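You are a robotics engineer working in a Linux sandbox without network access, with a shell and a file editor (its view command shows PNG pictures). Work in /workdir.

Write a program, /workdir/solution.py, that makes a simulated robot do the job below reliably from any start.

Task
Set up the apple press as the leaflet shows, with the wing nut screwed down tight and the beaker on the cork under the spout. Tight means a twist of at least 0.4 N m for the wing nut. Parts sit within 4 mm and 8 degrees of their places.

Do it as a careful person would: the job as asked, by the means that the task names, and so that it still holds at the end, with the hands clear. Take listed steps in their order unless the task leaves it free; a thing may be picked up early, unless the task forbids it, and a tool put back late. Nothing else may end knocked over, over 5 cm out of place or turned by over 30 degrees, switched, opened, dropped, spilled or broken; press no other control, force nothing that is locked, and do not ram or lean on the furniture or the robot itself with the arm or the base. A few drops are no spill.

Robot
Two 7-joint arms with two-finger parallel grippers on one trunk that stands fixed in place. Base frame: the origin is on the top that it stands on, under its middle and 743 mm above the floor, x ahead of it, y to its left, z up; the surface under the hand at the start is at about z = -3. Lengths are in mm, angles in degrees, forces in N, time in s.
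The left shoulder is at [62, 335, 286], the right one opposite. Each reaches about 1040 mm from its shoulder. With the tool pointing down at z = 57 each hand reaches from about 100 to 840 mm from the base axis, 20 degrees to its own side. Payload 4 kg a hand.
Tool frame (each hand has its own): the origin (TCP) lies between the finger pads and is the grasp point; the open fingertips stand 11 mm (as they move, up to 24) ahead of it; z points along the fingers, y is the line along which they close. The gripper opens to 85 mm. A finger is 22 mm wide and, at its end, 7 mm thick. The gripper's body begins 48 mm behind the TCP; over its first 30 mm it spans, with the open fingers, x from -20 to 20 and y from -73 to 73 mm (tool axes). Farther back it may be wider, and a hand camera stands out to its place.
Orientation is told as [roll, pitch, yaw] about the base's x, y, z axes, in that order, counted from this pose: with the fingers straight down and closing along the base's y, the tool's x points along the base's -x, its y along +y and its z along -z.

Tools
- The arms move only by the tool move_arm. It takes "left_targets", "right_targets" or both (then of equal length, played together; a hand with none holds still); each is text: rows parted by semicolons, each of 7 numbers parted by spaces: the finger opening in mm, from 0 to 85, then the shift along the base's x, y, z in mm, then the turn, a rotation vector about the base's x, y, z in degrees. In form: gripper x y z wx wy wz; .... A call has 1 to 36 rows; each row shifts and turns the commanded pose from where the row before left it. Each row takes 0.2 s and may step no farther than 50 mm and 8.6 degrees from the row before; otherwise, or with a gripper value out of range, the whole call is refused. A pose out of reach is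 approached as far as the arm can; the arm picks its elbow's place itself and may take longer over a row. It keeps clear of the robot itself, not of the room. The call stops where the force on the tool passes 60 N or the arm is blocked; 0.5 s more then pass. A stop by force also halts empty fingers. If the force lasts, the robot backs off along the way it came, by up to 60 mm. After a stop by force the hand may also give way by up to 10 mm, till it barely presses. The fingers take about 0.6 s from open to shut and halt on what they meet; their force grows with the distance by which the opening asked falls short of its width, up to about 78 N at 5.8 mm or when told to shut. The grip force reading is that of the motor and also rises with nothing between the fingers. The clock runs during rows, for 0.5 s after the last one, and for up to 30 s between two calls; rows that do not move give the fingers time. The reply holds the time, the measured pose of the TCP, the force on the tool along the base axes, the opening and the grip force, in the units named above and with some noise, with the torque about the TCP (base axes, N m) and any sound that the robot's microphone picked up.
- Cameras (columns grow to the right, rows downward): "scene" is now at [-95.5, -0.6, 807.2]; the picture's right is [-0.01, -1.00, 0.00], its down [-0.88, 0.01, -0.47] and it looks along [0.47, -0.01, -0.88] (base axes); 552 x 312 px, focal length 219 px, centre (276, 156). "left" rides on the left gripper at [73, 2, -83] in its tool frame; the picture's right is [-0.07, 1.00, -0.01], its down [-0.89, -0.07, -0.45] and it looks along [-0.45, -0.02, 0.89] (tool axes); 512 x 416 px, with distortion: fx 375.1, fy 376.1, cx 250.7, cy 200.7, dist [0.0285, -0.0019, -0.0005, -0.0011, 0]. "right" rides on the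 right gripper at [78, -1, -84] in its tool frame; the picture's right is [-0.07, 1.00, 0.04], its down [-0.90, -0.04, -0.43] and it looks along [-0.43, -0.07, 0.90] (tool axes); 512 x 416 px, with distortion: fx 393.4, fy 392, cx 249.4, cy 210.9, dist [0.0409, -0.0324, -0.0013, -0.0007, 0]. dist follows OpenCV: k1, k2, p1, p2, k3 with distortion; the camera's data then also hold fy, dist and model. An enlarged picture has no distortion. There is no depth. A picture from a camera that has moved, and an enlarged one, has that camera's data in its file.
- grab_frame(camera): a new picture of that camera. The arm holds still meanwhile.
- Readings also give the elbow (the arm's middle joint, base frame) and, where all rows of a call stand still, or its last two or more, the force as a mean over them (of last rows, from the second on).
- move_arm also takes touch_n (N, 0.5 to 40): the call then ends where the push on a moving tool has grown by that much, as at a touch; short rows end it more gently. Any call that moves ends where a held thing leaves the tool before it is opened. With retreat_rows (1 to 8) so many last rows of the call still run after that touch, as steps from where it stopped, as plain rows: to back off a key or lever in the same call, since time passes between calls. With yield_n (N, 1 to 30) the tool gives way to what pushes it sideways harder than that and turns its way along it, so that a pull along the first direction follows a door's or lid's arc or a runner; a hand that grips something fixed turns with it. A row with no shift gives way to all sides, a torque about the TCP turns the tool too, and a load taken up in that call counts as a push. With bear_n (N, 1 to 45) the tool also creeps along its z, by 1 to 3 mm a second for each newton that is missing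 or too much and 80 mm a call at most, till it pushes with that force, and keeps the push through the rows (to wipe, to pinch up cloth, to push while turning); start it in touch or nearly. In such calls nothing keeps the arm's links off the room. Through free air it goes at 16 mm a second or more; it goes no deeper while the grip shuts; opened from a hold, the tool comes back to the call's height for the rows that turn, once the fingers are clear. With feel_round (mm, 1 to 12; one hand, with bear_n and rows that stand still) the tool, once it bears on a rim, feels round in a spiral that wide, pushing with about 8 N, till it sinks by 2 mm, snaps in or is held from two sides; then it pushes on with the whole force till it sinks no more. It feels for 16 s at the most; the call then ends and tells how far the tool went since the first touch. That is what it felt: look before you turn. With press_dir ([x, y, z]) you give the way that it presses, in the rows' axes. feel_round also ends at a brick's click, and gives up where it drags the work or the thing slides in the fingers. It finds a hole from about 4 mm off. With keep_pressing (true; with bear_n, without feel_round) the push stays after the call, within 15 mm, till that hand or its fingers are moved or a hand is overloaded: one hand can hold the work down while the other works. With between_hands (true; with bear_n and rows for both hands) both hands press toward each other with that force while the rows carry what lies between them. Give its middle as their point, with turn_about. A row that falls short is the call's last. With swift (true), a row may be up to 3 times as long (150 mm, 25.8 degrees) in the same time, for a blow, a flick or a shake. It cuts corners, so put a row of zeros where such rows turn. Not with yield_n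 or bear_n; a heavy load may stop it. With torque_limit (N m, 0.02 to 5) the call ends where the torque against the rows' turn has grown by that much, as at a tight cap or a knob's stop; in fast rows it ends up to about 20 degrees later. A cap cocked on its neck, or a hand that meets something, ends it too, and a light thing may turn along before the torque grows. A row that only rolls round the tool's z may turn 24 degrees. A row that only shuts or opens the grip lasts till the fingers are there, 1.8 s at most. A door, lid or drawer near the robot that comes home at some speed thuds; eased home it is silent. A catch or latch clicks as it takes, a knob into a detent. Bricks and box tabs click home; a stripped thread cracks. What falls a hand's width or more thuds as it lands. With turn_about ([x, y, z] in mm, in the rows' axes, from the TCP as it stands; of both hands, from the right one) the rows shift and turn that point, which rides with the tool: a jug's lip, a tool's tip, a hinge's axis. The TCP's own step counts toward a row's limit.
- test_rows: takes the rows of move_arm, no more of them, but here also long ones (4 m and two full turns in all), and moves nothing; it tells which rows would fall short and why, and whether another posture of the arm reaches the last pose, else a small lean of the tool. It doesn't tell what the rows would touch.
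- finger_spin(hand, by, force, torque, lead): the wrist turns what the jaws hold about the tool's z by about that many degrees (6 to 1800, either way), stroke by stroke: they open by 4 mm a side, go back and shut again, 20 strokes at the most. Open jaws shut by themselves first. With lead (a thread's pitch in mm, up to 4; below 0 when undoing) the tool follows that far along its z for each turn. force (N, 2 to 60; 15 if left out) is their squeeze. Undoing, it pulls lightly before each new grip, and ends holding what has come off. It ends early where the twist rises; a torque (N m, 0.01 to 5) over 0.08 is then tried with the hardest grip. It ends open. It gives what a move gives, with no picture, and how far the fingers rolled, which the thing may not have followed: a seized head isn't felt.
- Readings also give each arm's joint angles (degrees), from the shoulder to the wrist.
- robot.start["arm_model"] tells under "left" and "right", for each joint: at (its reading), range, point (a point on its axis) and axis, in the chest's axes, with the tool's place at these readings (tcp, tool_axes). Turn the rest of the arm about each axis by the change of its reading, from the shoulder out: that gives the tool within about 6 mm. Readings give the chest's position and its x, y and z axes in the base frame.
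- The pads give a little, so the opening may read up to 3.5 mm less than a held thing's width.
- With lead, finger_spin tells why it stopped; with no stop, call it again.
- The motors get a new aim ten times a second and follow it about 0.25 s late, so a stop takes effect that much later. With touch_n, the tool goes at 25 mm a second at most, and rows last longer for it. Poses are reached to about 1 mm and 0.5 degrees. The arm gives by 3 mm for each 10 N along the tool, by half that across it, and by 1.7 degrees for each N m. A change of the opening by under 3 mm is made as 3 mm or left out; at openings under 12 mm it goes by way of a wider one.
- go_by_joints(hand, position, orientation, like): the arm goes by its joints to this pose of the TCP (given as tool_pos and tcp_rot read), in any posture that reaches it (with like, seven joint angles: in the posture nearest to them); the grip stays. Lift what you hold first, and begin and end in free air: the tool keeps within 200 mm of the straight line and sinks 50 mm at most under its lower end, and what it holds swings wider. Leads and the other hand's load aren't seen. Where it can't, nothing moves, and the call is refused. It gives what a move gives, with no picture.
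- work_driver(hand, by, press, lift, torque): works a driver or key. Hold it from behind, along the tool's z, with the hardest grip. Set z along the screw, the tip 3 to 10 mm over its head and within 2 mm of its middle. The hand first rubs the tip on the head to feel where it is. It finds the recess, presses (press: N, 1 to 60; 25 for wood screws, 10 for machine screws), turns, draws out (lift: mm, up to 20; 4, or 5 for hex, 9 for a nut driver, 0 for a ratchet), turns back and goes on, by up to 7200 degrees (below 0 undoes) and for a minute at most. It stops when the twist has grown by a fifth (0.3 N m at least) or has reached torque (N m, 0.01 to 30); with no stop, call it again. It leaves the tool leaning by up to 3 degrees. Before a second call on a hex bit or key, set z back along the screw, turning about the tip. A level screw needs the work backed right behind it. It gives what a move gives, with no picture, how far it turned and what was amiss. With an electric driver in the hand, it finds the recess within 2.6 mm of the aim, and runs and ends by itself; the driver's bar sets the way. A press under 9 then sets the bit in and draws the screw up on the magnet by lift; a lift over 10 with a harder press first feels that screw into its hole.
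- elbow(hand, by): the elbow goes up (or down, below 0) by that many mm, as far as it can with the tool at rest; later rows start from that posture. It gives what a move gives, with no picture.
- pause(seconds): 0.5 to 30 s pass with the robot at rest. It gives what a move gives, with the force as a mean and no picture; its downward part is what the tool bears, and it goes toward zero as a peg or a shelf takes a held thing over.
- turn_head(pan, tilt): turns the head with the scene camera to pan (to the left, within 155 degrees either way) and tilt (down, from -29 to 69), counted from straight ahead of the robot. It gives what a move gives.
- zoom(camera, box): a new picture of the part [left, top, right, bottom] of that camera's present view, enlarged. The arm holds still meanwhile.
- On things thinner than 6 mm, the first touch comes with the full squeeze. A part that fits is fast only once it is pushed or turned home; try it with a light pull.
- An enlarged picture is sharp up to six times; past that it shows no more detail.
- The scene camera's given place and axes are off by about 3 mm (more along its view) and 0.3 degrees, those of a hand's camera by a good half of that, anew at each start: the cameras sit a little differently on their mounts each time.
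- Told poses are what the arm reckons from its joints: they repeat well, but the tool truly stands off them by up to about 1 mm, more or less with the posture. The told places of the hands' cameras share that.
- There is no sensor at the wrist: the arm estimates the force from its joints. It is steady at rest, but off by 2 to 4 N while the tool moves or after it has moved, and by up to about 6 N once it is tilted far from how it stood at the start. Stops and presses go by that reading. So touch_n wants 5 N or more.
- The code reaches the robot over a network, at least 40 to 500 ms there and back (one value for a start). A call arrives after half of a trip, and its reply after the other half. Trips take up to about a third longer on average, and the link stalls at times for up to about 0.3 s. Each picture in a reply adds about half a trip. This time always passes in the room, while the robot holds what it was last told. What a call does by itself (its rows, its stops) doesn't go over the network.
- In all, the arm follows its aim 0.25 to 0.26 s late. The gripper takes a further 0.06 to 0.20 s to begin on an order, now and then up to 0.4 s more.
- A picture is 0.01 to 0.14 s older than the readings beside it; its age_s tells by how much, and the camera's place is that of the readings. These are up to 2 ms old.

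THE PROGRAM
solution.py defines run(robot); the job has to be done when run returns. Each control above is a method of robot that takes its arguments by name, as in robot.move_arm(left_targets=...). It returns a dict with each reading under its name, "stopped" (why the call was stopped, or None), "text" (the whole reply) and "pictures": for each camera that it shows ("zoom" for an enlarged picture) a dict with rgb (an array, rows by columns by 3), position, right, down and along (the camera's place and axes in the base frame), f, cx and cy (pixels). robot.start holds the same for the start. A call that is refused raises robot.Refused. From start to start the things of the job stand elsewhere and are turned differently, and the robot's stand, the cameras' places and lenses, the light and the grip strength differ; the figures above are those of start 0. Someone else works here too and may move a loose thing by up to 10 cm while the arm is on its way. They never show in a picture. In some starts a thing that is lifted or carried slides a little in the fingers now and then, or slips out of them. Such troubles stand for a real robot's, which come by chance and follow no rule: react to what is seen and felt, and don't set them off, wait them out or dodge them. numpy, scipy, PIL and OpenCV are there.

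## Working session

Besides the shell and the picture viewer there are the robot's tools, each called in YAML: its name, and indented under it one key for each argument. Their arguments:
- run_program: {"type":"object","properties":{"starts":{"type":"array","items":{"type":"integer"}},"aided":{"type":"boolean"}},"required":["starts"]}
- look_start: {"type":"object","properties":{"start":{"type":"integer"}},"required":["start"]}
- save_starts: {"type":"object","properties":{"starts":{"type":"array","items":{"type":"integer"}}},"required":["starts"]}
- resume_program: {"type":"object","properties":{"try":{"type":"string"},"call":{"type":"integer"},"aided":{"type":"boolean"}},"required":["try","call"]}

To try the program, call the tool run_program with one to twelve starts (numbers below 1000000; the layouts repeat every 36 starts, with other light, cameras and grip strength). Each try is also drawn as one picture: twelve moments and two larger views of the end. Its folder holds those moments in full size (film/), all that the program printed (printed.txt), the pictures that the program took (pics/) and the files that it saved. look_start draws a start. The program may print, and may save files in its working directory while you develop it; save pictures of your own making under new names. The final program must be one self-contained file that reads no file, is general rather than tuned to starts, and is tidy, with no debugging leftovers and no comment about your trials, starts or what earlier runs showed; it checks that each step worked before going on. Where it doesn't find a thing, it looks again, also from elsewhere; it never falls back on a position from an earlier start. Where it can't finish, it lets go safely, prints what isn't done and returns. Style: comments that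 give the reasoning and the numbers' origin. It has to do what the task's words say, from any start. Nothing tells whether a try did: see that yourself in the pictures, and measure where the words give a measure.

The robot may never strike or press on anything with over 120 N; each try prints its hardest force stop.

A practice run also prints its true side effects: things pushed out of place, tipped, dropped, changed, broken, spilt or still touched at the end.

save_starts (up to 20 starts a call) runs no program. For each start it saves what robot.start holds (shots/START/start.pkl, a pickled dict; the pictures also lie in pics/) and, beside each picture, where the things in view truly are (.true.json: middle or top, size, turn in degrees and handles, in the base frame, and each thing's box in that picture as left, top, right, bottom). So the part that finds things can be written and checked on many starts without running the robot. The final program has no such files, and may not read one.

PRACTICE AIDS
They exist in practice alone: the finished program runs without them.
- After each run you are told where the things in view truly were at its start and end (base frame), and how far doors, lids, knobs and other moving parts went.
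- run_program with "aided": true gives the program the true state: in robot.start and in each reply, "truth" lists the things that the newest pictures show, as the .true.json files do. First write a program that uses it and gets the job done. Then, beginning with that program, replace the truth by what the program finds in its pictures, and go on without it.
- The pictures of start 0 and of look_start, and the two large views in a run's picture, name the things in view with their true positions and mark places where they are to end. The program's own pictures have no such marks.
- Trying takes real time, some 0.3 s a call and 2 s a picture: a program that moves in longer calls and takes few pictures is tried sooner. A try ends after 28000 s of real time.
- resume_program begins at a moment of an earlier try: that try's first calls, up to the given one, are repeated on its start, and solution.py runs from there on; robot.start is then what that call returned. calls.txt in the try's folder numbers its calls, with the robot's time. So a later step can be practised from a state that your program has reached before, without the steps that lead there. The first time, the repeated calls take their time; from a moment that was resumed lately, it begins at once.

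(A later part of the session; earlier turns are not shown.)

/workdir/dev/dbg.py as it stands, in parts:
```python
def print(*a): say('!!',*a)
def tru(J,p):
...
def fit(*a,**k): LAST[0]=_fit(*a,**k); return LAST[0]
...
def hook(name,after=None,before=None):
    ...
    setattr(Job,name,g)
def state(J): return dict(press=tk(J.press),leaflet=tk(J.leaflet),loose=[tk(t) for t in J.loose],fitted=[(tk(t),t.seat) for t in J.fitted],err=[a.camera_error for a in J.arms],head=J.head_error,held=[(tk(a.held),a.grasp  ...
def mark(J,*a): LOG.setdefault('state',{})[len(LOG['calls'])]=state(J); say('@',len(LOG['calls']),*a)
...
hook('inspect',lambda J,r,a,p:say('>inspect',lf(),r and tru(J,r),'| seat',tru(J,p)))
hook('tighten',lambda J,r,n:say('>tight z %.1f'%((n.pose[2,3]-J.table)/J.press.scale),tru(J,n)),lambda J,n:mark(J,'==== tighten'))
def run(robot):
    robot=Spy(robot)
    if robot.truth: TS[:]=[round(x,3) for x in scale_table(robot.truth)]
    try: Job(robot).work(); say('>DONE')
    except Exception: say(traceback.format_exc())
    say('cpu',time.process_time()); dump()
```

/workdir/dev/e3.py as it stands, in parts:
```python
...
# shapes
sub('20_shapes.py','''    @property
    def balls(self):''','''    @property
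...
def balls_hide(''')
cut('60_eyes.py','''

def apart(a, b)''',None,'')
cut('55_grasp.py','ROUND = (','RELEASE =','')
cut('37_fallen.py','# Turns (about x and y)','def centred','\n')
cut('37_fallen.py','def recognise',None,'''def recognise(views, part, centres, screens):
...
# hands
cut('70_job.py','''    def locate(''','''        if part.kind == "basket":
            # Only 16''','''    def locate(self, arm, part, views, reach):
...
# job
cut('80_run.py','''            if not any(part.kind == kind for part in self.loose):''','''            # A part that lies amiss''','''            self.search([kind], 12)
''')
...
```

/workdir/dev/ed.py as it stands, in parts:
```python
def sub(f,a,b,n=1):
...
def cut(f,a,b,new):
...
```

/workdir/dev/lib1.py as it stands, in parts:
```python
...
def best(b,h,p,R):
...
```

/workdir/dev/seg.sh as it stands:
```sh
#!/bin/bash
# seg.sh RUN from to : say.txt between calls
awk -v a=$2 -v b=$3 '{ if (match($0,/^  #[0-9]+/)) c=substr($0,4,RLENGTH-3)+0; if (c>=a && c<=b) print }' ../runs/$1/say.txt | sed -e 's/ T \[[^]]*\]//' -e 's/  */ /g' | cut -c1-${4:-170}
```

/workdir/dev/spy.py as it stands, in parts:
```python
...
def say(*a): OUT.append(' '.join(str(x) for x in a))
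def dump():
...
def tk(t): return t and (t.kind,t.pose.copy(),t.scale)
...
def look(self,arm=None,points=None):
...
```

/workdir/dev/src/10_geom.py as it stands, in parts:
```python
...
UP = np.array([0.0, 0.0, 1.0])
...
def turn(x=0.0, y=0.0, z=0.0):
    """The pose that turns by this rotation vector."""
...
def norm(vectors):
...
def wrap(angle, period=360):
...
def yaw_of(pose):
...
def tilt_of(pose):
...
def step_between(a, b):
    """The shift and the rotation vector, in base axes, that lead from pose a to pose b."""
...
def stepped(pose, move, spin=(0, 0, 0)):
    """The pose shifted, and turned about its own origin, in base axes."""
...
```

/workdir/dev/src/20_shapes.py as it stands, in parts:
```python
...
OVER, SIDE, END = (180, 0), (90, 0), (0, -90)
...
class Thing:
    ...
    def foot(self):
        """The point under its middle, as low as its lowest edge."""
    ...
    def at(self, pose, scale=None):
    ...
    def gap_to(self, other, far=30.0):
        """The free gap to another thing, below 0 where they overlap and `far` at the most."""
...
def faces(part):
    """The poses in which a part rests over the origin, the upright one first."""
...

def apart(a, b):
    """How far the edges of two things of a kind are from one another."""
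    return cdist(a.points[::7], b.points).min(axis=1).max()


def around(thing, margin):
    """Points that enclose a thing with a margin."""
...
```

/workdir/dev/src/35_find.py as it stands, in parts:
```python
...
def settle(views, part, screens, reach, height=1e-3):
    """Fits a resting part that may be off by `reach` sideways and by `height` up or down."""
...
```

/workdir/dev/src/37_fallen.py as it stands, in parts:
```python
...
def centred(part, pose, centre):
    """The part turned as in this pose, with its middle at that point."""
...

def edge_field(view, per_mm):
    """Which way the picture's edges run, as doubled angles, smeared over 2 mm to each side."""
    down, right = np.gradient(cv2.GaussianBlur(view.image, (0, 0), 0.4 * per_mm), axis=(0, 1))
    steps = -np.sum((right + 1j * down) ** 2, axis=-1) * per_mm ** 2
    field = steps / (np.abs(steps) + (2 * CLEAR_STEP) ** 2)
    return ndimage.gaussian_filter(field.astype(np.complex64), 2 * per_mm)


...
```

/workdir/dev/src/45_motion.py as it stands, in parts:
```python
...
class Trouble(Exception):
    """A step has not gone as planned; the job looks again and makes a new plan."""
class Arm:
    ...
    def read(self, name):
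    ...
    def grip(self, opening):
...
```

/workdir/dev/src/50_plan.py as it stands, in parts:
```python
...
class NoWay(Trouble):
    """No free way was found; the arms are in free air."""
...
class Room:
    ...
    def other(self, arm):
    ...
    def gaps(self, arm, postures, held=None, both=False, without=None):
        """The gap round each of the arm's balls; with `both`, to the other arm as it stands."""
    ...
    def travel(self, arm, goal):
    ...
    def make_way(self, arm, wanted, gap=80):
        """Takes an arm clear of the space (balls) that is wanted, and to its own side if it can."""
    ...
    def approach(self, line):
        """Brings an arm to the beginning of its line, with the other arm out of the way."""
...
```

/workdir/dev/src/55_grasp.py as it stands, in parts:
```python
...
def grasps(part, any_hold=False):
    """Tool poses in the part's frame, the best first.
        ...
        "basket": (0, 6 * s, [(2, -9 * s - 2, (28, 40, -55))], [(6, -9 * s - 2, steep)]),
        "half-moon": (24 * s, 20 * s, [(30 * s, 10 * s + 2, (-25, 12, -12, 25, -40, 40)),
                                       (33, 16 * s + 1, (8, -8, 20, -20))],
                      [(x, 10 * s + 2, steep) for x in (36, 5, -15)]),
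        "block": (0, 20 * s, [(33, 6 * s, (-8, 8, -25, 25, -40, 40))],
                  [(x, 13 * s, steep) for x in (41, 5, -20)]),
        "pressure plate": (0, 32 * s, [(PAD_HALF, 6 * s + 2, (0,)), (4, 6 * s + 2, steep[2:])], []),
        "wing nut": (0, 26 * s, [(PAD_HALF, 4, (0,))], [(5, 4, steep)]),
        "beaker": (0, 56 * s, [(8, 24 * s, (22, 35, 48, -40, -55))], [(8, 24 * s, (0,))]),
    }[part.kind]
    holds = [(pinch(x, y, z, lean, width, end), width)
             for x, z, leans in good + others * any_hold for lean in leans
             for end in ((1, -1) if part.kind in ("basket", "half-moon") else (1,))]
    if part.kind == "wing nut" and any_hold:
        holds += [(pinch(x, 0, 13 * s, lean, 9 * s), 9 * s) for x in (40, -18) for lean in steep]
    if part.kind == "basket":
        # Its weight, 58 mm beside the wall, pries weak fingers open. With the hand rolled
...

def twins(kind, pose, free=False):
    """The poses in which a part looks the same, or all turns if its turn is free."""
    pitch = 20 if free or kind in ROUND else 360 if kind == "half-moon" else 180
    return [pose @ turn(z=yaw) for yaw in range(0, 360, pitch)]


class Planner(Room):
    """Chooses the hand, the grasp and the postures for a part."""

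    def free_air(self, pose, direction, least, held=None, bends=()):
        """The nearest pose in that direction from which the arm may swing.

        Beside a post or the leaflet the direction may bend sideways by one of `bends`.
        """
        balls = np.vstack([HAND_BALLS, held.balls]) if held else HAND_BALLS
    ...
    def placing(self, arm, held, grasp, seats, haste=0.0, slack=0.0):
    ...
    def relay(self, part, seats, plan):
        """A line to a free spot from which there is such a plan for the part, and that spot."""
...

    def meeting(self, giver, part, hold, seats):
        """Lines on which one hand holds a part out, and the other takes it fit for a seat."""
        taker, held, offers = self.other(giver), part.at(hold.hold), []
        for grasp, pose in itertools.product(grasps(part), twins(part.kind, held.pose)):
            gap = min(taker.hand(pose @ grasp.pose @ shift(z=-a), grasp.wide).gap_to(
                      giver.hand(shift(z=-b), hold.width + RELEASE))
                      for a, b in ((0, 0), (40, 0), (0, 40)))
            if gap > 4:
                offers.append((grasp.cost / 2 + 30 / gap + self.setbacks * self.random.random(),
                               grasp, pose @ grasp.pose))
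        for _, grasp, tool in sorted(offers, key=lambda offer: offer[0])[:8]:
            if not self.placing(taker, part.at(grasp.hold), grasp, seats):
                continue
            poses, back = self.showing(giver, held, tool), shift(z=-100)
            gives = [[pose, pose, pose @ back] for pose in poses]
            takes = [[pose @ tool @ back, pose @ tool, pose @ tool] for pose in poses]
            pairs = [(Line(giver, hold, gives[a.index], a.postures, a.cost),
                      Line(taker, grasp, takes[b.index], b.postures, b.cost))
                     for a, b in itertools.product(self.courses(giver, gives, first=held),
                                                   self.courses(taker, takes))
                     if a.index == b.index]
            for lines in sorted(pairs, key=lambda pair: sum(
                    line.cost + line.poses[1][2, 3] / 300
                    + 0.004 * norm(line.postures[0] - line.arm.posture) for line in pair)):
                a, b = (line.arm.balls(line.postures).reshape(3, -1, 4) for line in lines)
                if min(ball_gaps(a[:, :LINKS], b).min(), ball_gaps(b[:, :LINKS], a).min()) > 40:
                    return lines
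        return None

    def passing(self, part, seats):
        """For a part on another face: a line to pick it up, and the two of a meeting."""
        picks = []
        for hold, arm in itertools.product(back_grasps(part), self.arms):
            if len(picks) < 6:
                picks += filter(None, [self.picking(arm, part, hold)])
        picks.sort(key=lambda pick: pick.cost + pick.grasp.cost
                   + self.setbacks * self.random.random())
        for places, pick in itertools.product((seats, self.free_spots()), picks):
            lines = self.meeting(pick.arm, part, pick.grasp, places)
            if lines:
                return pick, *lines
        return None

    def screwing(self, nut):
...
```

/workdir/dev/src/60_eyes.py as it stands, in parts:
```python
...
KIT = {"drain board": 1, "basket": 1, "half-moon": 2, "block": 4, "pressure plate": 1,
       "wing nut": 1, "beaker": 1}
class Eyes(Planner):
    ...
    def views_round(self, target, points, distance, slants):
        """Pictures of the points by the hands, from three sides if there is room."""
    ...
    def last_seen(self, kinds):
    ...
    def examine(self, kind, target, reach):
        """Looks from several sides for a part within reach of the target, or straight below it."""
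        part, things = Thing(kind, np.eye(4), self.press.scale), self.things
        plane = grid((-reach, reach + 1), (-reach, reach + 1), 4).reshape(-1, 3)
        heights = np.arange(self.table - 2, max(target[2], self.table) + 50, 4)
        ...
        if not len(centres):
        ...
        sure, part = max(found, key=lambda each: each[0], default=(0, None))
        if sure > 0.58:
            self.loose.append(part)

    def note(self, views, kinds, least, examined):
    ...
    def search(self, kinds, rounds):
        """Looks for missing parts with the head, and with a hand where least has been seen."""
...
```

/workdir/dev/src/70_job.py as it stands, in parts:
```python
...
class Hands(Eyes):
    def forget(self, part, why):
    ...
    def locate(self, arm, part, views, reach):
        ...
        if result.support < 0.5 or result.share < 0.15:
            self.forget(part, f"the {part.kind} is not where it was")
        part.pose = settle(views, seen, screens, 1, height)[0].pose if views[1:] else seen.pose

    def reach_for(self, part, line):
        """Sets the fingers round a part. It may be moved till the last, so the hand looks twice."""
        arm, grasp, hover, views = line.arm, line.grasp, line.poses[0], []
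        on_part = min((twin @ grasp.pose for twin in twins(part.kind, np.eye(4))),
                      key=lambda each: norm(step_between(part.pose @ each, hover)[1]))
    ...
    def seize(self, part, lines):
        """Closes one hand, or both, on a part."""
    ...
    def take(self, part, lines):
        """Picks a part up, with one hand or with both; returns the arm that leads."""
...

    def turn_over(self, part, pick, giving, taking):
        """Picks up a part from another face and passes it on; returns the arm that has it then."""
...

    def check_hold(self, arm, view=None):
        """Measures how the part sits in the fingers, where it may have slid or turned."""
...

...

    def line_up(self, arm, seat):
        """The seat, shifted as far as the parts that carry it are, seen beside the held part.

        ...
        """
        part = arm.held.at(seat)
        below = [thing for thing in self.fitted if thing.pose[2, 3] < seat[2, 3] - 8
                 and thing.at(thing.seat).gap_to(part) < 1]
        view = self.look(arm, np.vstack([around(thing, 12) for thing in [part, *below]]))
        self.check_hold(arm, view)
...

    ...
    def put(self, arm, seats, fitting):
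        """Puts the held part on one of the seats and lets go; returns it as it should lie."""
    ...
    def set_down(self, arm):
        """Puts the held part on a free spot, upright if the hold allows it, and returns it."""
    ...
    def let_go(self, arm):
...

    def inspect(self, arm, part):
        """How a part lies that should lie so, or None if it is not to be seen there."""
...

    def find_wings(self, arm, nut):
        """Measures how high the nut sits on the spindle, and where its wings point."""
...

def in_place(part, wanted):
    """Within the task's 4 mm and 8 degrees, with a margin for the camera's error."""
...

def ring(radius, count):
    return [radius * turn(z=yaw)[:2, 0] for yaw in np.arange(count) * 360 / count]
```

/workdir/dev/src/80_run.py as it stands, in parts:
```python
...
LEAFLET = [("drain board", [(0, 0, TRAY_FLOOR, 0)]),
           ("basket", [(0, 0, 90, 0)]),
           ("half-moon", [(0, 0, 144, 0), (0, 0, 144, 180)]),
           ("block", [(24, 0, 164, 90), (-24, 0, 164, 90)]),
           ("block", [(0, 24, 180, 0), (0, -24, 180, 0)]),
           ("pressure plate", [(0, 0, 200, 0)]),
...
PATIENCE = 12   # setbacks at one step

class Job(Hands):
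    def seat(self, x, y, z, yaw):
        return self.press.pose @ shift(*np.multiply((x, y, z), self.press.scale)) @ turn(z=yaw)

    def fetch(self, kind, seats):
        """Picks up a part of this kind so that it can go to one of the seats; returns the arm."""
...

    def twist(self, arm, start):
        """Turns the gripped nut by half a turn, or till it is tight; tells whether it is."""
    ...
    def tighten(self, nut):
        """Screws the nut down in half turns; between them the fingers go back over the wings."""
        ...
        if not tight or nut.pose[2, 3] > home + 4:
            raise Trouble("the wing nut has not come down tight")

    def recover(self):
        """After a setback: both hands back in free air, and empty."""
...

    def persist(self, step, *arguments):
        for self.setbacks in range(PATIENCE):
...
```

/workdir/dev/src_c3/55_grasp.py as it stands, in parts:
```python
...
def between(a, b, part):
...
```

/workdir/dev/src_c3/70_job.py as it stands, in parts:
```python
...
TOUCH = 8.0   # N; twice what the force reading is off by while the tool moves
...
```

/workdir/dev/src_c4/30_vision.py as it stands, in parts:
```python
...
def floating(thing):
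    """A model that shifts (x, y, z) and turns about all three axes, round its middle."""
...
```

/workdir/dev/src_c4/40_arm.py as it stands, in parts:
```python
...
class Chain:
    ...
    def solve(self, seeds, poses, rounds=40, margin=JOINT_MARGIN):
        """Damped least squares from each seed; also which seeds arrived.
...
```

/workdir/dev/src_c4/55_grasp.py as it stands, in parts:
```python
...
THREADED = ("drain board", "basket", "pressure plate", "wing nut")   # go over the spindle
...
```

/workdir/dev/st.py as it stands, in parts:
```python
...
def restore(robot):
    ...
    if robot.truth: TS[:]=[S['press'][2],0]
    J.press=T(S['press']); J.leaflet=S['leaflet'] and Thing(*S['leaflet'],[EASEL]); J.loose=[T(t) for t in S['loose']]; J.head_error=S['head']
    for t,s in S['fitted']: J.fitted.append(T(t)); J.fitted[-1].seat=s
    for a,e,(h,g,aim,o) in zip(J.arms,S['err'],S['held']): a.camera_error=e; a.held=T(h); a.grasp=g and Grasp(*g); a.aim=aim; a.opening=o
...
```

```bash
cd /workdir/dev; export OMP_NUM_THREADS=1 OPENBLAS_NUM_THREADS=1; cat > e4.py <<'E'
from ed import *
sub('55_grasp.py','(22, 35, 48, -40, -55))]','(22, 35, 42, 48, -40, -48, -55))]')
cut('55_grasp.py','''    def passing(''','''        picks = []''','''    def passing(self, part, seats):
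        """A line to pick up a part from another face so that the other hand can take it over."""
''')
sub('55_grasp.py','''            lines = self.meeting(pick.arm, part, pick.grasp, places)
            if lines:
                return pick, *lines
        return None
''','''            if self.meeting(pick.arm, part.at(pick.grasp.hold), pick.grasp, places):
                return [pick], places
        return [], None
''')
sub('55_grasp.py','''    def meeting(self, giver, part, hold, seats):''','''    def meeting(self, giver, held, hold, seats):''')
sub('55_grasp.py','''        taker, held, offers = self.other(giver), part.at(hold.hold), []
        for grasp, pose in itertools.product(grasps(part), twins(part.kind, held.pose)):''','''        taker, offers = self.other(giver), []
        for grasp, pose in itertools.product(grasps(held), twins(held.kind, held.pose)):''')
sub('55_grasp.py','''self.placing(taker, part.at(grasp.hold), grasp, seats)''','''self.placing(taker, held.at(grasp.hold), grasp, seats)''')
cut('70_job.py','''    def turn_over(''','''    def check_hold(''','''    def hand_over(self, giver, seats):
        """Passes the held part to the other hand, which takes it the right way up."""
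        taker = self.other(giver)
        for _ in range(4):
            lines = self.meeting(giver, giver.held, giver.grasp, seats)
            with contextlib.suppress(NoWay):
                if lines:
                    self.approach(lines[0])
                    self.check_hold(giver)
                    self.travel(taker, lines[1].postures[0])
                    self.seize(giver.held.at(giver.pose @ giver.held.pose), lines[1:])
                    taker.way_out = []
                    self.let_go(giver)
                    return taker
        raise NoWay(f"the hands cannot meet to pass the {giver.held.kind}")

''')
sub('70_job.py','''            self.forget(part, f"the {part.kind} is not where it was")
''','''            self.forget(part, f"the {part.kind} is not where it was")
        if part.kind in ("block", "wing nut") and not self.last_seen([part.kind]):
            # From afar, these two look the same upside down.
            over = centred(part, seen.pose @ turn(*OVER), seen.centre)
            if settle(views[-1:], over, screens, 1, height)[1].support > result.support:
                self.forget(part, f"the {part.kind} may lie upside down")
''')
sub('70_job.py','''    def line_up(''','''    def under(self, part):
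        """The fitted parts that carry a part in this seat."""
        return [thing for thing in self.fitted if thing.seat[2, 3] < part.pose[2, 3] - 6
                and thing.at(thing.seat).gap_to(part) < 1]

    def line_up(''')
cut('70_job.py','''        below = [thing for thing in self.fitted if thing.pose''','''        view = self.look(arm, np.vstack''','''        below = self.under(part)
''')
cut('70_job.py','''    def inspect(''','''    def find_wings''','''    def inspect(self, views, part):
        """How a part lies that should lie so, or None if it is not to be seen there."""
        screens = [thing for thing in self.things if thing is not part]
        spin = 2 if part.has_heading else 1e-3
        result = fit(views, [(floating(part), screens)], (2, 2, 1.5, 1.5, 1.5, spin))
        return floating(part)(result.x, None) if result.support > 0.5 else None

''')
cut('80_run.py','''    def fetch(''','''    def twist(''','''    def empty_seats(self):
        """The leaflet's steps that are still to do, each as a kind and its seats."""
        steps = [(kind, [self.seat(*place) for place in places]) for kind, places in LEAFLET]
        steps = [(kind, [seat for seat in seats
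                         if not any(np.array_equal(seat, part.seat) for part in self.fitted)])
                 for kind, seats in steps]
        return [step for step in steps if step[1]]

    def accept(self, part, seats):
        """Counts a part as fitted if it sits in one of the seats; tells whether it does."""
        for seat in seats:
            if in_place(part, seat):
                part.seat = seat
                self.fitted.append(part)
        return part in self.fitted

    def fetch(self, kind, seats):
        """Picks up a part of this kind so that it can go to one of the seats; returns the arm."""
        plans = [self.pair] * (kind == "basket" and self.setbacks < PATIENCE / 2) + [self.choose]
        for plan, _ in itertools.product(plans, range(3)):
            parts = sorted((part for part in self.loose if part.kind == kind),
                           key=lambda part: norm((part.centre - self.press.pose[:3, 3])[:2]))
            # A part that lies amiss on the press comes first, as it is in the others' way.
            parts = [part for part in parts if part.foot[2] > self.table + 50] or parts
            for part in parts:
                lines = plan(part, seats)
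                if lines:
                    return self.take(part, lines)
            for part in parts:
                lines, places = self.passing(part, seats) if tilt_of(part.pose) > 45 else ([], None)
                if lines:
                    arm = self.hand_over(self.take(part, lines), places)
                    if places is seats:
                        return arm
                    self.loose.append(self.set_down(arm))
                    break
                # Out of a corner, a part is first brought to a free spot.
                lines, spot = self.relay(part, seats, plan)
                if lines:
                    self.loose.append(self.put(self.take(part, lines), [spot], fitting=False))
                    break
        raise Trouble(f"no {kind} was found within reach")

    def fit_part(self, kind, seats):
        self.search([kind], 12)
        for part in self.loose:
            if part.kind == kind and self.accept(part, seats):   # it fell into its place
                return self.loose.remove(part)
        arm = self.fetch(kind, seats)
        wanted = self.put(arm, seats, fitting=True)
        part = self.inspect([self.look(arm, around(wanted, 15))], wanted)
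        if not (part and self.accept(part, seats)):
            self.gone.append(wanted)
            raise Trouble(f"the {kind} does not seem to sit right")

    def recheck(self):
        """Whatever went wrong may have knocked the uppermost half-moons or blocks aside."""
        covered = [thing for part in self.fitted for thing in self.under(part.at(part.seat))]
        parts = [part for part in self.fitted if part not in covered and part.kind not in THREADED]
        if parts:
            points = np.vstack([around(part, 15) for part in parts])
            views = self.views_round(points.mean(axis=0), points, 270, (25, 40))
            for part in parts if views else ():
                seen = self.inspect(views, part)
                if seen and in_place(seen, part.seat):
                    part.pose = seen.pose
                else:
                    self.fitted.remove(part)
                    self.gone.append(part)

''')
cut('70_job.py','''def in_place(''','''def ring(''','''def in_place(part, seat):
    """Within the task's 4 mm and 8 degrees, with a margin for the camera's error."""
    move, spin = part.centre - part.at(seat).centre, step_between(seat, part.pose)[1]
    if part.kind in THREADED:   # the spindle centres these better than the camera can tell
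        move[:2] /= 2
    angle = norm(spin) if part.kind in ("half-moon", "block") else tilt_of(part.pose)
    if part.kind == "block":
        angle = np.hypot(tilt_of(part.pose), wrap(yaw_of(part.pose) - yaw_of(seat), 180))
    return norm(move) < 3.3 and angle < 5


''')
cut('80_run.py','''    def persist(''',None,'''    def advance(self):
        """Does the next step of the leaflet."""
        if self.setbacks:
            self.recheck()
        nut = next((part for part in self.fitted if part.kind == "wing nut"), None)
        if nut and not self.tight:
            self.tighten(nut)
        else:
            self.fit_part(*self.empty_seats()[0])

    def persist(self, step, *arguments):
        for self.setbacks in range(PATIENCE):
            try:
                self.recover()
                return step(*arguments)
            except Trouble as trouble:
                print(f"Trying again, as {trouble}.")
        raise Trouble("a step failed too often")

    def assemble(self):
        for _ in range(2 * sum(KIT.values())):   # a part may have to be fitted again
            if self.empty_seats():
                self.persist(self.advance)

    def work(self):
        for arm in self.arms:
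            self.persist(self.calibrate, arm)
        self.persist(self.get_bearings)
        self.persist(self.search, KIT, 5)
        self.assemble()

    def stand_back(self):
        """Ends with empty hands, clear of the press."""
        with contextlib.suppress(Trouble):
            self.recover()
        for arm in self.arms:
            with contextlib.suppress(Trouble):
                if arm.held:   # with no free spot in reach, it is lowered on to what is below
                    depth = arm.held.at(arm.pose @ arm.held.pose).foot[2] - self.table
                    arm.move(stepped(arm.aim, -depth * UP), pace=5, touch_n=TOUCH)
                    self.let_go(arm)
                if self.press:
                    self.make_way(arm, self.press.balls)

    def report(self):
        fitted = collections.Counter(part.kind for part in self.fitted)
        left = [f"{count} x {kind} not in place"
                for kind, count in (collections.Counter(KIT) - fitted).items()]
        left += [] if self.tight else ["the wing nut is not tight"]
        print(f"Not done: {'; '.join(left)}." if left else "The press is set up.")


def run(robot):
    job = Job(robot)
    try:
        job.work()
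    except Trouble as trouble:
        print(f"Giving up, as {trouble}.")
    finally:
        job.stand_back()
        job.report()
''')
sub('80_run.py','''class Job(Hands):
''','''class Job(Hands):
    tight = False

''')
sub('80_run.py','''            raise Trouble("the wing nut has not come down tight")
''','''            raise Trouble("the wing nut has not come down tight")
        self.tight = True
''')
sub('./dbg.py','''    try: Job(robot).work(); say('>DONE')
    except Exception: say(traceback.format_exc())
''','''    try: J=Job(robot); J.work(); say('>DONE'); J.stand_back(); J.look()
    except Exception: say(traceback.format_exc())
''')
sub('./dbg.py','''hook('tighten',''','''hook('examine',lambda J,r,k,t,re:say('>examine',k,t,re,[round(x,2) for x in SURE[-9:]],[(p.centre,tru(J,p)) for p in J.loose[-1:] if p.kind==k]),lambda J,*a:SURE.clear())
hook('hand_over',None,lambda J,a,s:mark(J,'== pass',a.side))
hook('recheck',lambda J,r:say('>recheck',len(J.fitted)),lambda J:mark(J,'== recheck'))
SURE=[]; _rec=recognise
def recognise(*a): r=_rec(*a); SURE.append(float(r[0])); SURE.sort(); return r
hook('tighten',''')
sub('./dbg.py','''head=J.head_error,''','''head=J.head_error,gone=[tk(t) for t in J.gone],tight=J.tight,''')
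sub('./mkstate.py','''J.head_error=S['head']''','''J.head_error=S['head']; J.gone=[T(t) for t in S.get('gone',[])]; J.tight=S.get('tight',False)''')
sub('./mkstate.py','''J.fitted[-1].seat=s''','''J.fitted[-1].seat=min((J.seat(*p) for k,pl in LEAFLET if k==t[0] for p in pl),key=lambda q:norm(T(t).at(q).centre-T(t).centre))''')
E
python3 e4.py; cat > x7.py <<'E'
def run(robot):
    J=restore(robot); robot=J.robot
    try:
        GONE
        for _ in range(STEPS):
            if J.empty_seats(): J.persist(J.advance)
        say('>DONE'); J.look()
    except Exception: say(traceback.format_exc())
    say('cpu',time.process_time()); dump()
E
cat > res.sh <<'E'
#!/bin/bash
# res.sh RUN CALL STEPS [python line]
python3 mkstate.py $1 $2; sed -e "s/STEPS/$3/" -e "s/GONE/${4:-pass}/" x7.py > x7b.py; ./build.sh aid.py spy.py dbg.py st.py x7b.py
E
chmod +x res.sh; ./res.sh 029_start139 262 1 "J.gone.append(Thing('block',shift(660,-358,180),J.press.scale))"
```

```text
(no output)
```

resume_program:
  try: "029_start139"
  call: 262
  aided: true

```text
start 139: the program ran to its end; ended at 654 s after 49 calls; force stops 0; side effects: none; picture: runs/031_start139/film.png
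truly, at the start (base frame, mm): drain board middle [363.0, 211.0, 6.0], turned -165.0 degrees; press basket middle [320.0, -278.0, 32.0], turned -173.0 degrees; half-moon plate middle [13.0, -119.0, 7.0], turned 80.0 degrees; half-moon plate middle [195.0, 22.0, 7.0], turned -131.0 degrees; notched block middle [506.0, 63.0, 5.0], turned 18.0 degrees; notched block middle [693.0, -299.0, 5.0], turned -114.0 degrees; notched block middle [650.0, 34.0, 5.0], turned -86.0 degrees; notched block middle [783.0, 13.0, 5.0], turned -155.0 degrees; pressure plate middle [270.0, -150.0, 5.0], turned -90.0 degrees; enamel beaker middle [778.0, -81.0, 22.0], turned 9.0 degrees; wing nut middle [906.0, -31.0, 7.0], turned -5.0 degrees
truly, at the end (base frame, mm): drain board middle [440.0, -55.0, 93.0], turned 155.0 degrees; press basket middle [442.0, -54.0, 127.0], turned -177.0 degrees; half-moon plate middle [442.0, -27.0, 160.0], turned -1.0 degrees; half-moon plate middle [441.0, -83.0, 160.0], turned 179.0 degrees; notched block middle [465.0, -56.0, 179.0], turned 89.0 degrees; notched block middle [441.0, -29.0, 196.0], turned 179.0 degrees; notched block middle [414.0, -54.0, 179.0], turned -91.0 degrees; notched block middle [440.0, -82.0, 196.0], turned -1.0 degrees; pressure plate middle [270.0, -150.0, 5.0], turned -90.0 degrees; enamel beaker middle [778.0, -81.0, 22.0], turned 9.0 degrees; wing nut middle [906.0, -31.0, 7.0], turned -5.0 degrees
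```

```bash
cd /workdir/dev; ./seg.sh 031_start139 0 60 110 | grep -v '^ pic'
```

```text
@ 3 ==== block
 #8 t571 go r [ 673.1 -333.8 313.7] F [0.5 0.4 0.1] w 43.1 0.0 
 #10 t573 go r [ 662.7 -285.7 189.2] F [1.8 0.1 1.2] w 43.1 0.1 
 #12 t579 go r [ 685.4 -330.2 189.2] F [0.1 2.4 1.6] w 43.1 0.2 
 #14 t583 go r [ 630.4 -392. 175.2] F [-0.1 1.1 0.3] w 43.1 0.0 
>examine block [ 652.1 -319.1 -3.8] 28 [0.78] [(array([ 652.6, -317.3, 7.6]), 'err [ 0.6 -1.3 2.6] yaw 1 tilt 
>search [] [('wi', 902, -31), ('be', 779, -81), ('pr', 270, -150), ('bl', 652, -317)]
 #16 t592 go r [ 684.1 -292.9 117.7] F [ 0.8 -2. 1.6] w 43.1 0.0 
>take block [ 652.6 -317.3 7.6] right g0.0 c0.3 w21.1 lean 1
 #17 t593 mo r [ 684.1 -293.1 117.9] F [ 0.9 -2. 1.5] w 43.1 0.1 
>locate x [ 0.1 0.7 -0.1 -0.4] sup 0.89 sh 0.81 err [ 0.7 -0.5 2.4] yaw 0 tilt 90/89
 #19 t598 mo r [ 682.8 -291.3 32.5] F [1. 0.4 1.2] w 43.1 0.1 
>locate x [ 0.1 0. -0.2 -0. ] sup 0.89 sh 0.85 err [ 0.7 -0.3 2. ] yaw 1 tilt 90/89
 #21 t599 mo r [ 683. -291.2 26.9] F [-0.4 0.4 1.1] w 43.1 0.0 
 #22 t601 mo r [ 682.9 -291.1 27.1] F [-0.1 0.4 0.7] w 26.4 0.1 
 #23 t602 mo r [ 682.9 -291.1 27.1] F [-0.2 0.4 0.9] w 21.3 84.9 
 #24 t605 mo r [ 682.9 -290.7 146.9] F [-0.6 -1. 1.6] w 21.3 84.8 
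@ 24 == pass right
 #25 t609 go r [ 630.4 -268. 269.6] F [-0.4 1.6 -0.8] w 21.3 85.1 
>hold x [-2.2 -0.3 1.4 -0.1 -3.7 -0.7] sup 0.90 sh 0.73 err [0.9 0.6 1.4] yaw -0 tilt 45/45
 #27 t614 go l [338.8 -70.6 319.1] F [1.6 1.2 1. ] w 26.8 0.1 
 #28 t620 go l [ 505.3 -202.1 303.9] F [ 3. -1. -1.3] w 26.8 0.0 
>take block [ 603.9 -250.9 238.3] left g0.0 c1.9 w21.1 lean 51
 #29 t622 mo l [ 505.2 -202.2 304.3] F [ 2.3 -1.5 -0.9] w 43.5 0.0 
>locate x [-1.8 -2.9 -1.4 0.6] sup 0.96 sh 0.87 err [-1. -1.9 -0.1] yaw 1 tilt 45/45
 #31 t627 mo l [ 564.6 -241.9 242.3] F [ 0.7 -1.7 -2.1] w 43.5 0.1 
>locate x [-0.6 0.2 0.4 -0.1] sup 0.96 sh 0.87 err [-1. -2. -0.7] yaw 1 tilt 45/45
 #33 t629 mo l [ 570.1 -246.3 237.3] F [ 0.8 -0.4 -1.1] w 43.5 0.1 
 #34 t630 mo l [ 570. -246.3 237. ] F [ 0.6 -0.5 -1.1] w 26.4 0.0 
 #35 t631 mo l [ 570. -246.1 237. ] F [-0.1 1.2 -1.4] w 21.3 84.2 
 #36 t633 mo r [ 630.3 -267.6 269.5] F [-0.2 2.4 -0.5] w 26.4 0.0 
 #37 t635 mo r [ 614.2 -347.2 309.4] F [-1.6 2.8 0.5] w 26.4 0.1 
>hold x [-0.1 -0. -0.5 0. -0.5 -0.1] sup 0.95 sh 0.87 err [-1. -2.2 -0.7] yaw -1 tilt 45/44
 #39 t638 go l [ 551.3 -189.3 424.4] F [ 1.5 -1.3 -2.2] w 21.3 84.2 
 #40 t641 go l [414.6 -29.7 337.7] F [ 1.5 0.8 -0.1] w 21.3 84.8 
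>hold x [-0.2 -0. -0. 0. -0.3 -0. ] sup 0.92 sh 0.90 err [-1.2 -1.1 -1.4] yaw -0 tilt 1/0
 #42 t642 mo l [415.2 -30.1 338.8] F [ 2.3 0.5 -0.4] w 21.3 84.7 
 #43 t647 mo l [415.6 -30.7 230. ] F [1.4 1. 0.2] w 21.3 85.1 
>hold x [ 0.1 -0.1 -0.3 -0. 0.9 -0.1] sup 0.93 sh 0.88 err [-0.9 -1.1 -0.2] yaw -0 tilt 1/1
>lineup [ 0.7 -0. ] x [-0.3 0.1 -0. -0.1] sup 0.86 sh 0.12
 #45 t649 mo l [415.2 -29.8 216.1] F [2.6 0.2 4.4] w 21.3 84.7 
>short -1.7
 #46 t650 mo l [415. -30.8 214.9] F [0.7 0.7 3.6] w 26.8 0.2 
 #47 t653 mo l [400.1 -30.1 317.5] F [ 1.2 0.6 -1.9] w 26.8 0.1 
>inspect x [ 0.3 -0.5 -0.9 0. -0.2 0.1] sup 0.93 sh 1.00 err [-0.2 -2.2 0.2] yaw -0 tilt 0/0 | seat err [-0.5 
>DONE
cpu 14.760328088
```

View /workdir/runs/031_start139/film.png

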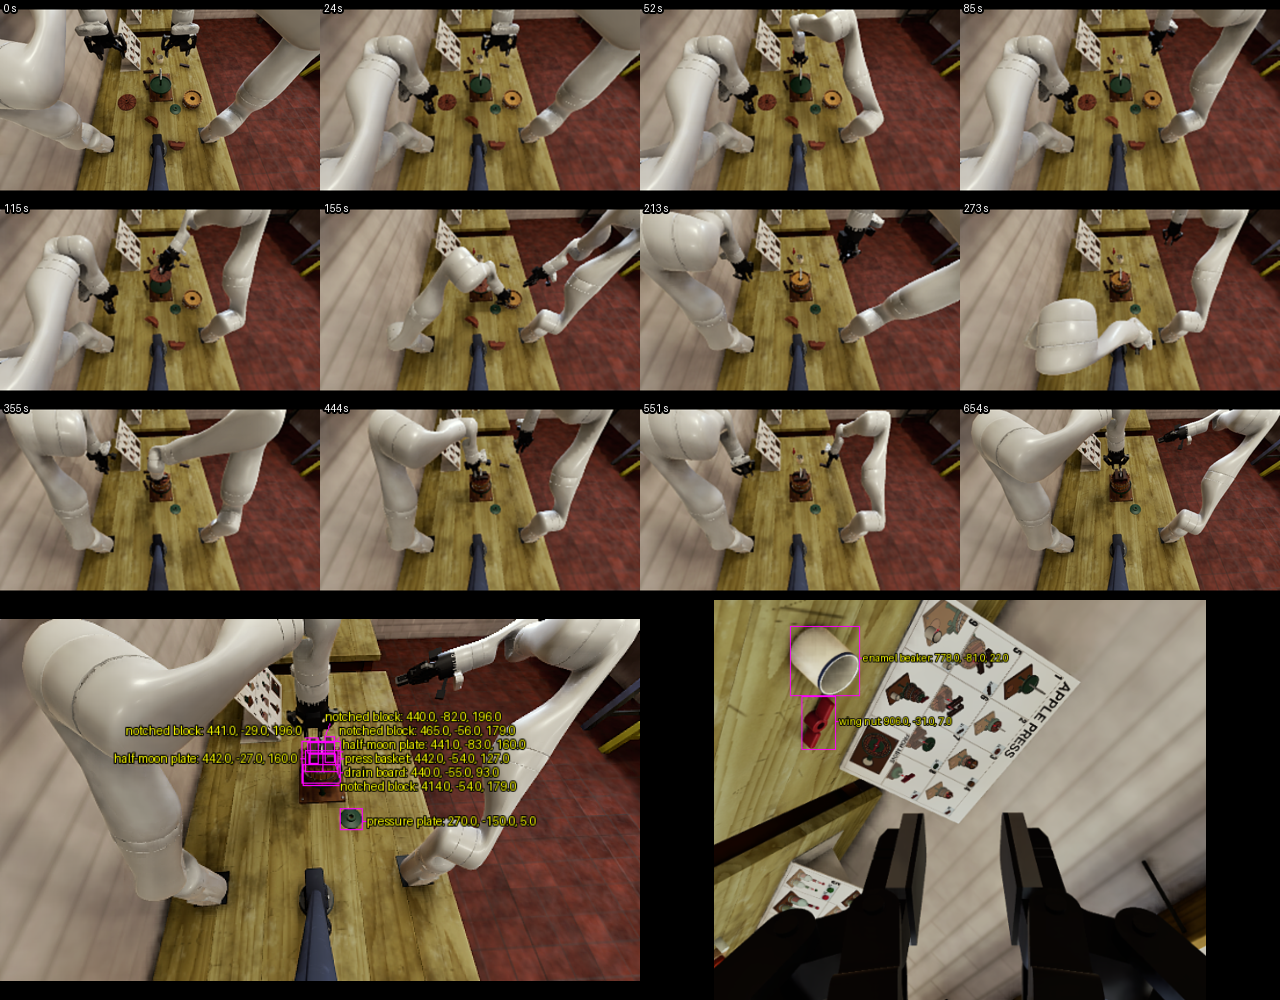

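```bash
cd /workdir/dev; export OMP_NUM_THREADS=1 OPENBLAS_NUM_THREADS=1; cat > e5.py <<'E'
from ed import *
sub('60_eyes.py','''        if sure > 0.58:
            self.loose.append(part)
''','''        if sure > 0.58:
            self.loose.append(at_rest(part, self.table))
''')
sub('37_fallen.py','''def edge_field(''','''def at_rest(part, table):
    """A part that is seen about on the table, or about on one of its faces, is exactly so."""
    up, pose = part.pose[2, :3], part.pose
    for face in faces(part):
        for twin in twins(part.kind, face) if part.has_heading else [face]:
            if up @ twin[2, :3] > np.cos(np.radians(3)):
                pose = part.pose @ turn(*np.degrees(np.cross(twin[2, :3], up)))
    part = centred(part, pose, part.centre)
    high = part.foot[2] - table
    return part.at(stepped(part.pose, -high * UP)) if high < 3 else part


def edge_field(''')
s=open('src/55_grasp.py').read(); i=s.index('def twins('); j=s.index('class Planner'); tw=s[i:j]
sub('55_grasp.py',tw,''); sub('20_shapes.py','def apart(',tw+'def apart(')
E
python3 e5.py; cat > fault.py <<'E'
# development only: lets go of parts on purpose, to practise the recovery
FR=[None]; DROPPED=collections.Counter(); _bring=Job.bring
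def bring(J,arm,seats):
    if FR[0] is None: FR[0]=np.random.default_rng(int(abs(J.press.pose[0,3])*100))
    R=FR[0]; kind=arm.held.kind; key=(kind,len(J.fitted))
    if len(arm.team)>1 or kind in('basket','drain board') or DROPPED[key] or norm((seats[0]-J.press.pose)[:2,3])>130: return _bring(J,arm,seats)
    DROPPED[key]+=1; u=R.random()
    if u>(P_FAULT if kind!='block' else P_FAULT/2): return _bring(J,arm,seats)
    if R.random()<P_PRESS:
        _bring(J,arm,seats); arm.move(stepped(arm.aim,[*R.normal(0,18,2),0],[0,0,R.normal(0,15)])); back=arm.aim; say('!! FAULT over press',kind)
    else:
        back=arm.aim; best=[]
        for _ in range(60):
            e=stepped(back,R.uniform(0,40)*UP)@turn(y=R.uniform(-110,110))@turn(x=R.uniform(-70,70))
            q=arm.posture; ok=True
            for t in np.linspace(.1,1,10):
                q,g=arm.chain.solve(q,between(back,e,t),margin=8); ok&=g[0] and J.gaps(arm,q,arm.held,True).min()>5
                if not ok: break
            if ok: best.append((tilt_of(e@arm.held.pose),e))
        if best: arm.move(max(best,key=lambda b:b[0])[1])
        say('!! FAULT tilted',kind,round(tilt_of(arm.pose@arm.held.pose)))
    arm.grip(85); arm.grip(0); J.gone.append(arm.held.at(arm.pose@arm.held.pose)); arm.held=None; arm.move(back)
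    raise Trouble('fault')
Job.bring=bring
E
echo "P_FAULT,P_PRESS=0.75,0.0" > pf.py; ./build.sh aid.py spy.py dbg.py fault.py pf.py
```

```text
(no output)
```

run_program:
  starts: [12,14,15,16,17,18]
  aided: true

```text
start 12: the program ran to its end; ended at 5731 s after 2700 calls; force stops 0; side effects: sr crib3 is still touched; picture: runs/032_start12/film.png
truly, at the start (base frame, mm): drain board middle [438.0, 68.0, 9.0], turned 180.0 degrees; press basket middle [157.0, 119.0, 33.0], turned 75.0 degrees; half-moon plate middle [405.0, 356.0, 10.0], turned -19.0 degrees; half-moon plate middle [414.0, -276.0, 10.0], turned 153.0 degrees; notched block middle [257.0, -322.0, 8.0], turned -73.0 degrees; notched block middle [176.0, -356.0, 8.0], turned 55.0 degrees; notched block middle [286.0, 318.0, 8.0], turned 61.0 degrees; pressure plate middle [418.0, -423.0, 8.0], turned 50.0 degrees; enamel beaker middle [430.0, -67.0, 24.0], turned -11.0 degrees; wing nut middle [143.0, 272.0, 10.0], turned -177.0 degrees; press leaflet middle [614.0, -334.0, 131.0], turned -84.0 degrees
truly, at the end (base frame, mm): drain board middle [256.0, -81.0, 93.0], turned 160.0 degrees; press basket middle [254.0, -81.0, 126.0], turned 78.0 degrees; half-moon plate middle [227.0, -81.0, 158.0], turned 92.0 degrees; half-moon plate middle [283.0, -81.0, 158.0], turned -89.0 degrees; notched block middle [257.0, -112.0, 176.0], turned 1.0 degrees; notched block middle [255.0, -57.0, 176.0], turned 1.0 degrees; notched block middle [257.0, -105.0, 202.0], turned -180.0 degrees; notched block middle [469.0, 343.0, 8.0], turned -90.0 degrees; pressure plate middle [418.0, -423.0, 8.0], turned 50.0 degrees; enamel beaker middle [430.0, -67.0, 24.0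], turned -11.0 degrees; wing nut middle [143.0, 272.0, 10.0], turned -177.0 degrees; press leaflet middle [614.0, -334.0, 131.0], turned -84.0 degrees

start 14: the program ran to its end; ended at 1294 s after 311 calls; force stops 0; side effects: sr half1 on the floor; picture: runs/032_start14/film.png
truly, at the start (base frame, mm): drain board middle [514.0, 49.0, 2.0], turned -13.0 degrees; press basket middle [328.0, 105.0, 25.0], turned -143.0 degrees; half-moon plate middle [90.0, 145.0, 3.0], turned -161.0 degrees; half-moon plate middle [364.0, 270.0, 3.0], turned -100.0 degrees; notched block middle [195.0, -50.0, 1.0], turned 104.0 degrees; notched block middle [466.0, -167.0, 1.0], turned 58.0 degrees; notched block middle [497.0, -283.0, 1.0], turned -18.0 degrees; notched block middle [341.0, -556.0, 1.0], turned 21.0 degrees; pressure plate middle [337.0, 420.0, 1.0], turned 35.0 degrees; enamel beaker middle [206.0, -277.0, 16.0], turned 110.0 degrees; wing nut middle [484.0, -424.0, 3.0], turned -66.0 degrees
truly, at the end (base frame, mm): drain board middle [334.0, -68.0, 81.0], turned -35.0 degrees; press basket middle [335.0, -68.0, 113.0], turned -140.0 degrees; half-moon plate middle [-203.0, -113.0, -737.0], turned 50.0 degrees; half-moon plate middle [361.0, -65.0, 143.0], turned -83.0 degrees; notched block middle [195.0, -50.0, 1.0], turned 104.0 degrees; notched block middle [466.0, -167.0, 1.0], turned 58.0 degrees; notched block middle [497.0, -283.0, 1.0], turned -18.0 degrees; notched block middle [341.0, -556.0, 1.0], turned 21.0 degrees; pressure plate middle [337.0, 420.0, 1.0], turned 35.0 degrees; enamel beaker middle [206.0, -277.0, 16.0], turned 110.0 degrees; wing nut middle [484.0, -424.0, 3.0], turned -66.0 degrees

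start 15: the program ran to its end; ended at 1439 s after 594 calls; force stops 0; side effects: none; picture: runs/032_start15/film.png
truly, at the start (base frame, mm): drain board middle [503.0, -133.0, 5.0], turned 118.0 degrees; press basket middle [178.0, -79.0, 29.0], turned -68.0 degrees; half-moon plate middle [209.0, 195.0, 6.0], turned 138.0 degrees; half-moon plate middle [53.0, -454.0, 6.0], turned 166.0 degrees; notched block middle [416.0, -368.0, 4.0], turned 59.0 degrees; notched block middle [282.0, -387.0, 4.0], turned 67.0 degrees; notched block middle [403.0, -494.0, 4.0], turned 124.0 degrees; notched block middle [260.0, -518.0, 4.0], turned -71.0 degrees; pressure plate middle [509.0, 181.0, 4.0], turned 25.0 degrees; enamel beaker middle [198.0, -259.0, 20.0], turned 53.0 degrees; wing nut middle [369.0, 220.0, 6.0], turned -119.0 degrees
truly, at the end (base frame, mm): drain board middle [324.0, -159.0, 89.0], turned 98.0 degrees; press basket middle [323.0, -158.0, 122.0], turned -112.0 degrees; half-moon plate middle [295.0, -157.0, 153.0], turned 85.0 degrees; half-moon plate middle [351.0, -161.0, 153.0], turned -95.0 degrees; notched block middle [325.0, -135.0, 172.0], turned -5.0 degrees; notched block middle [321.0, -184.0, 171.0], turned 176.0 degrees; notched block middle [349.0, -162.0, 188.0], turned 85.0 degrees; notched block middle [299.0, -158.0, 188.0], turned 85.0 degrees; pressure plate middle [323.0, -159.0, 208.0], turned -35.0 degrees; enamel beaker middle [314.0, -279.0, 34.0], turned -5.0 degrees; wing nut middle [324.0, -159.0, 231.0], turned -171.0 degrees; press leaflet middle [638.0, -468.0, 128.0], turned -92.0 degrees

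start 16: the program ran to its end; ended at 2029 s after 724 calls; force stops 0; side effects: none; picture: runs/032_start16/film.png
truly, at the start (base frame, mm): drain board middle [474.0, 74.0, 4.0], turned 143.0 degrees; press basket middle [578.0, 309.0, 27.0], turned 23.0 degrees; half-moon plate middle [408.0, -302.0, 5.0], turned 165.0 degrees; half-moon plate middle [358.0, 285.0, 5.0], turned -66.0 degrees; notched block middle [177.0, 56.0, 3.0], turned -43.0 degrees; notched block middle [303.0, -455.0, 3.0], turned 54.0 degrees; notched block middle [457.0, -436.0, 3.0], turned -79.0 degrees; notched block middle [192.0, -340.0, 3.0], turned -74.0 degrees; pressure plate middle [211.0, 315.0, 3.0], turned 62.0 degrees; enamel beaker middle [195.0, -190.0, 18.0], turned 16.0 degrees; wing nut middle [454.0, 491.0, 5.0], turned -108.0 degrees
truly, at the end (base frame, mm): drain board middle [317.0, 39.0, 83.0], turned 104.0 degrees; press basket middle [316.0, 40.0, 114.0], turned 20.0 degrees; half-moon plate middle [343.0, 41.0, 144.0], turned -88.0 degrees; half-moon plate middle [290.0, 40.0, 144.0], turned 93.0 degrees; notched block middle [318.0, 15.0, 162.0], turned 3.0 degrees; notched block middle [294.0, 38.0, 177.0], turned 92.0 degrees; notched block middle [342.0, 41.0, 177.0], turned -87.0 degrees; notched block middle [315.0, 62.0, 162.0], turned -177.0 degrees; pressure plate middle [184.0, 455.0, 3.0], turned 42.0 degrees; enamel beaker middle [195.0, -190.0, 18.0], turned 16.0 degrees; wing nut middle [454.0, 491.0, 5.0], turned -108.0 degrees

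start 17: the simulator could not run this start; take another

start 18: the program ran to its end; ended at 1323 s after 586 calls; force stops 0; side effects: none; picture: runs/032_start18/film.png
truly, at the start (base frame, mm): drain board middle [510.0, 7.0, 11.0], turned 108.0 degrees; press basket middle [177.0, 114.0, 37.0], turned 89.0 degrees; half-moon plate middle [291.0, 321.0, 12.0], turned -25.0 degrees; half-moon plate middle [453.0, 240.0, 12.0], turned -172.0 degrees; notched block middle [234.0, -83.0, 10.0], turned -98.0 degrees; notched block middle [274.0, -223.0, 10.0], turned -177.0 degrees; notched block middle [181.0, -385.0, 10.0], turned -138.0 degrees; notched block middle [398.0, -385.0, 10.0], turned 15.0 degrees; pressure plate middle [263.0, -419.0, 10.0], turned 12.0 degrees; enamel beaker middle [377.0, -261.0, 27.0], turned 21.0 degrees; wing nut middle [256.0, 428.0, 12.0], turned 13.0 degrees
truly, at the end (base frame, mm): drain board middle [344.0, -12.0, 99.0], turned 87.0 degrees; press basket middle [345.0, -12.0, 133.0], turned 89.0 degrees; half-moon plate middle [372.0, -8.0, 166.0], turned -84.0 degrees; half-moon plate middle [316.0, -15.0, 166.0], turned 96.0 degrees; notched block middle [347.0, -36.0, 186.0], turned -174.0 degrees; notched block middle [319.0, -13.0, 202.0], turned 96.0 degrees; notched block middle [342.0, 14.0, 186.0], turned -174.0 degrees; pressure plate middle [345.0, -12.0, 224.0], turned 2.0 degrees; enamel beaker middle [357.0, -138.0, 42.0], turned -19.0 degrees; wing nut middle [344.0, -12.0, 248.0], turned -177.0 degrees; press leaflet middle [608.0, -345.0, 127.0], turned -84.0 degrees
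```

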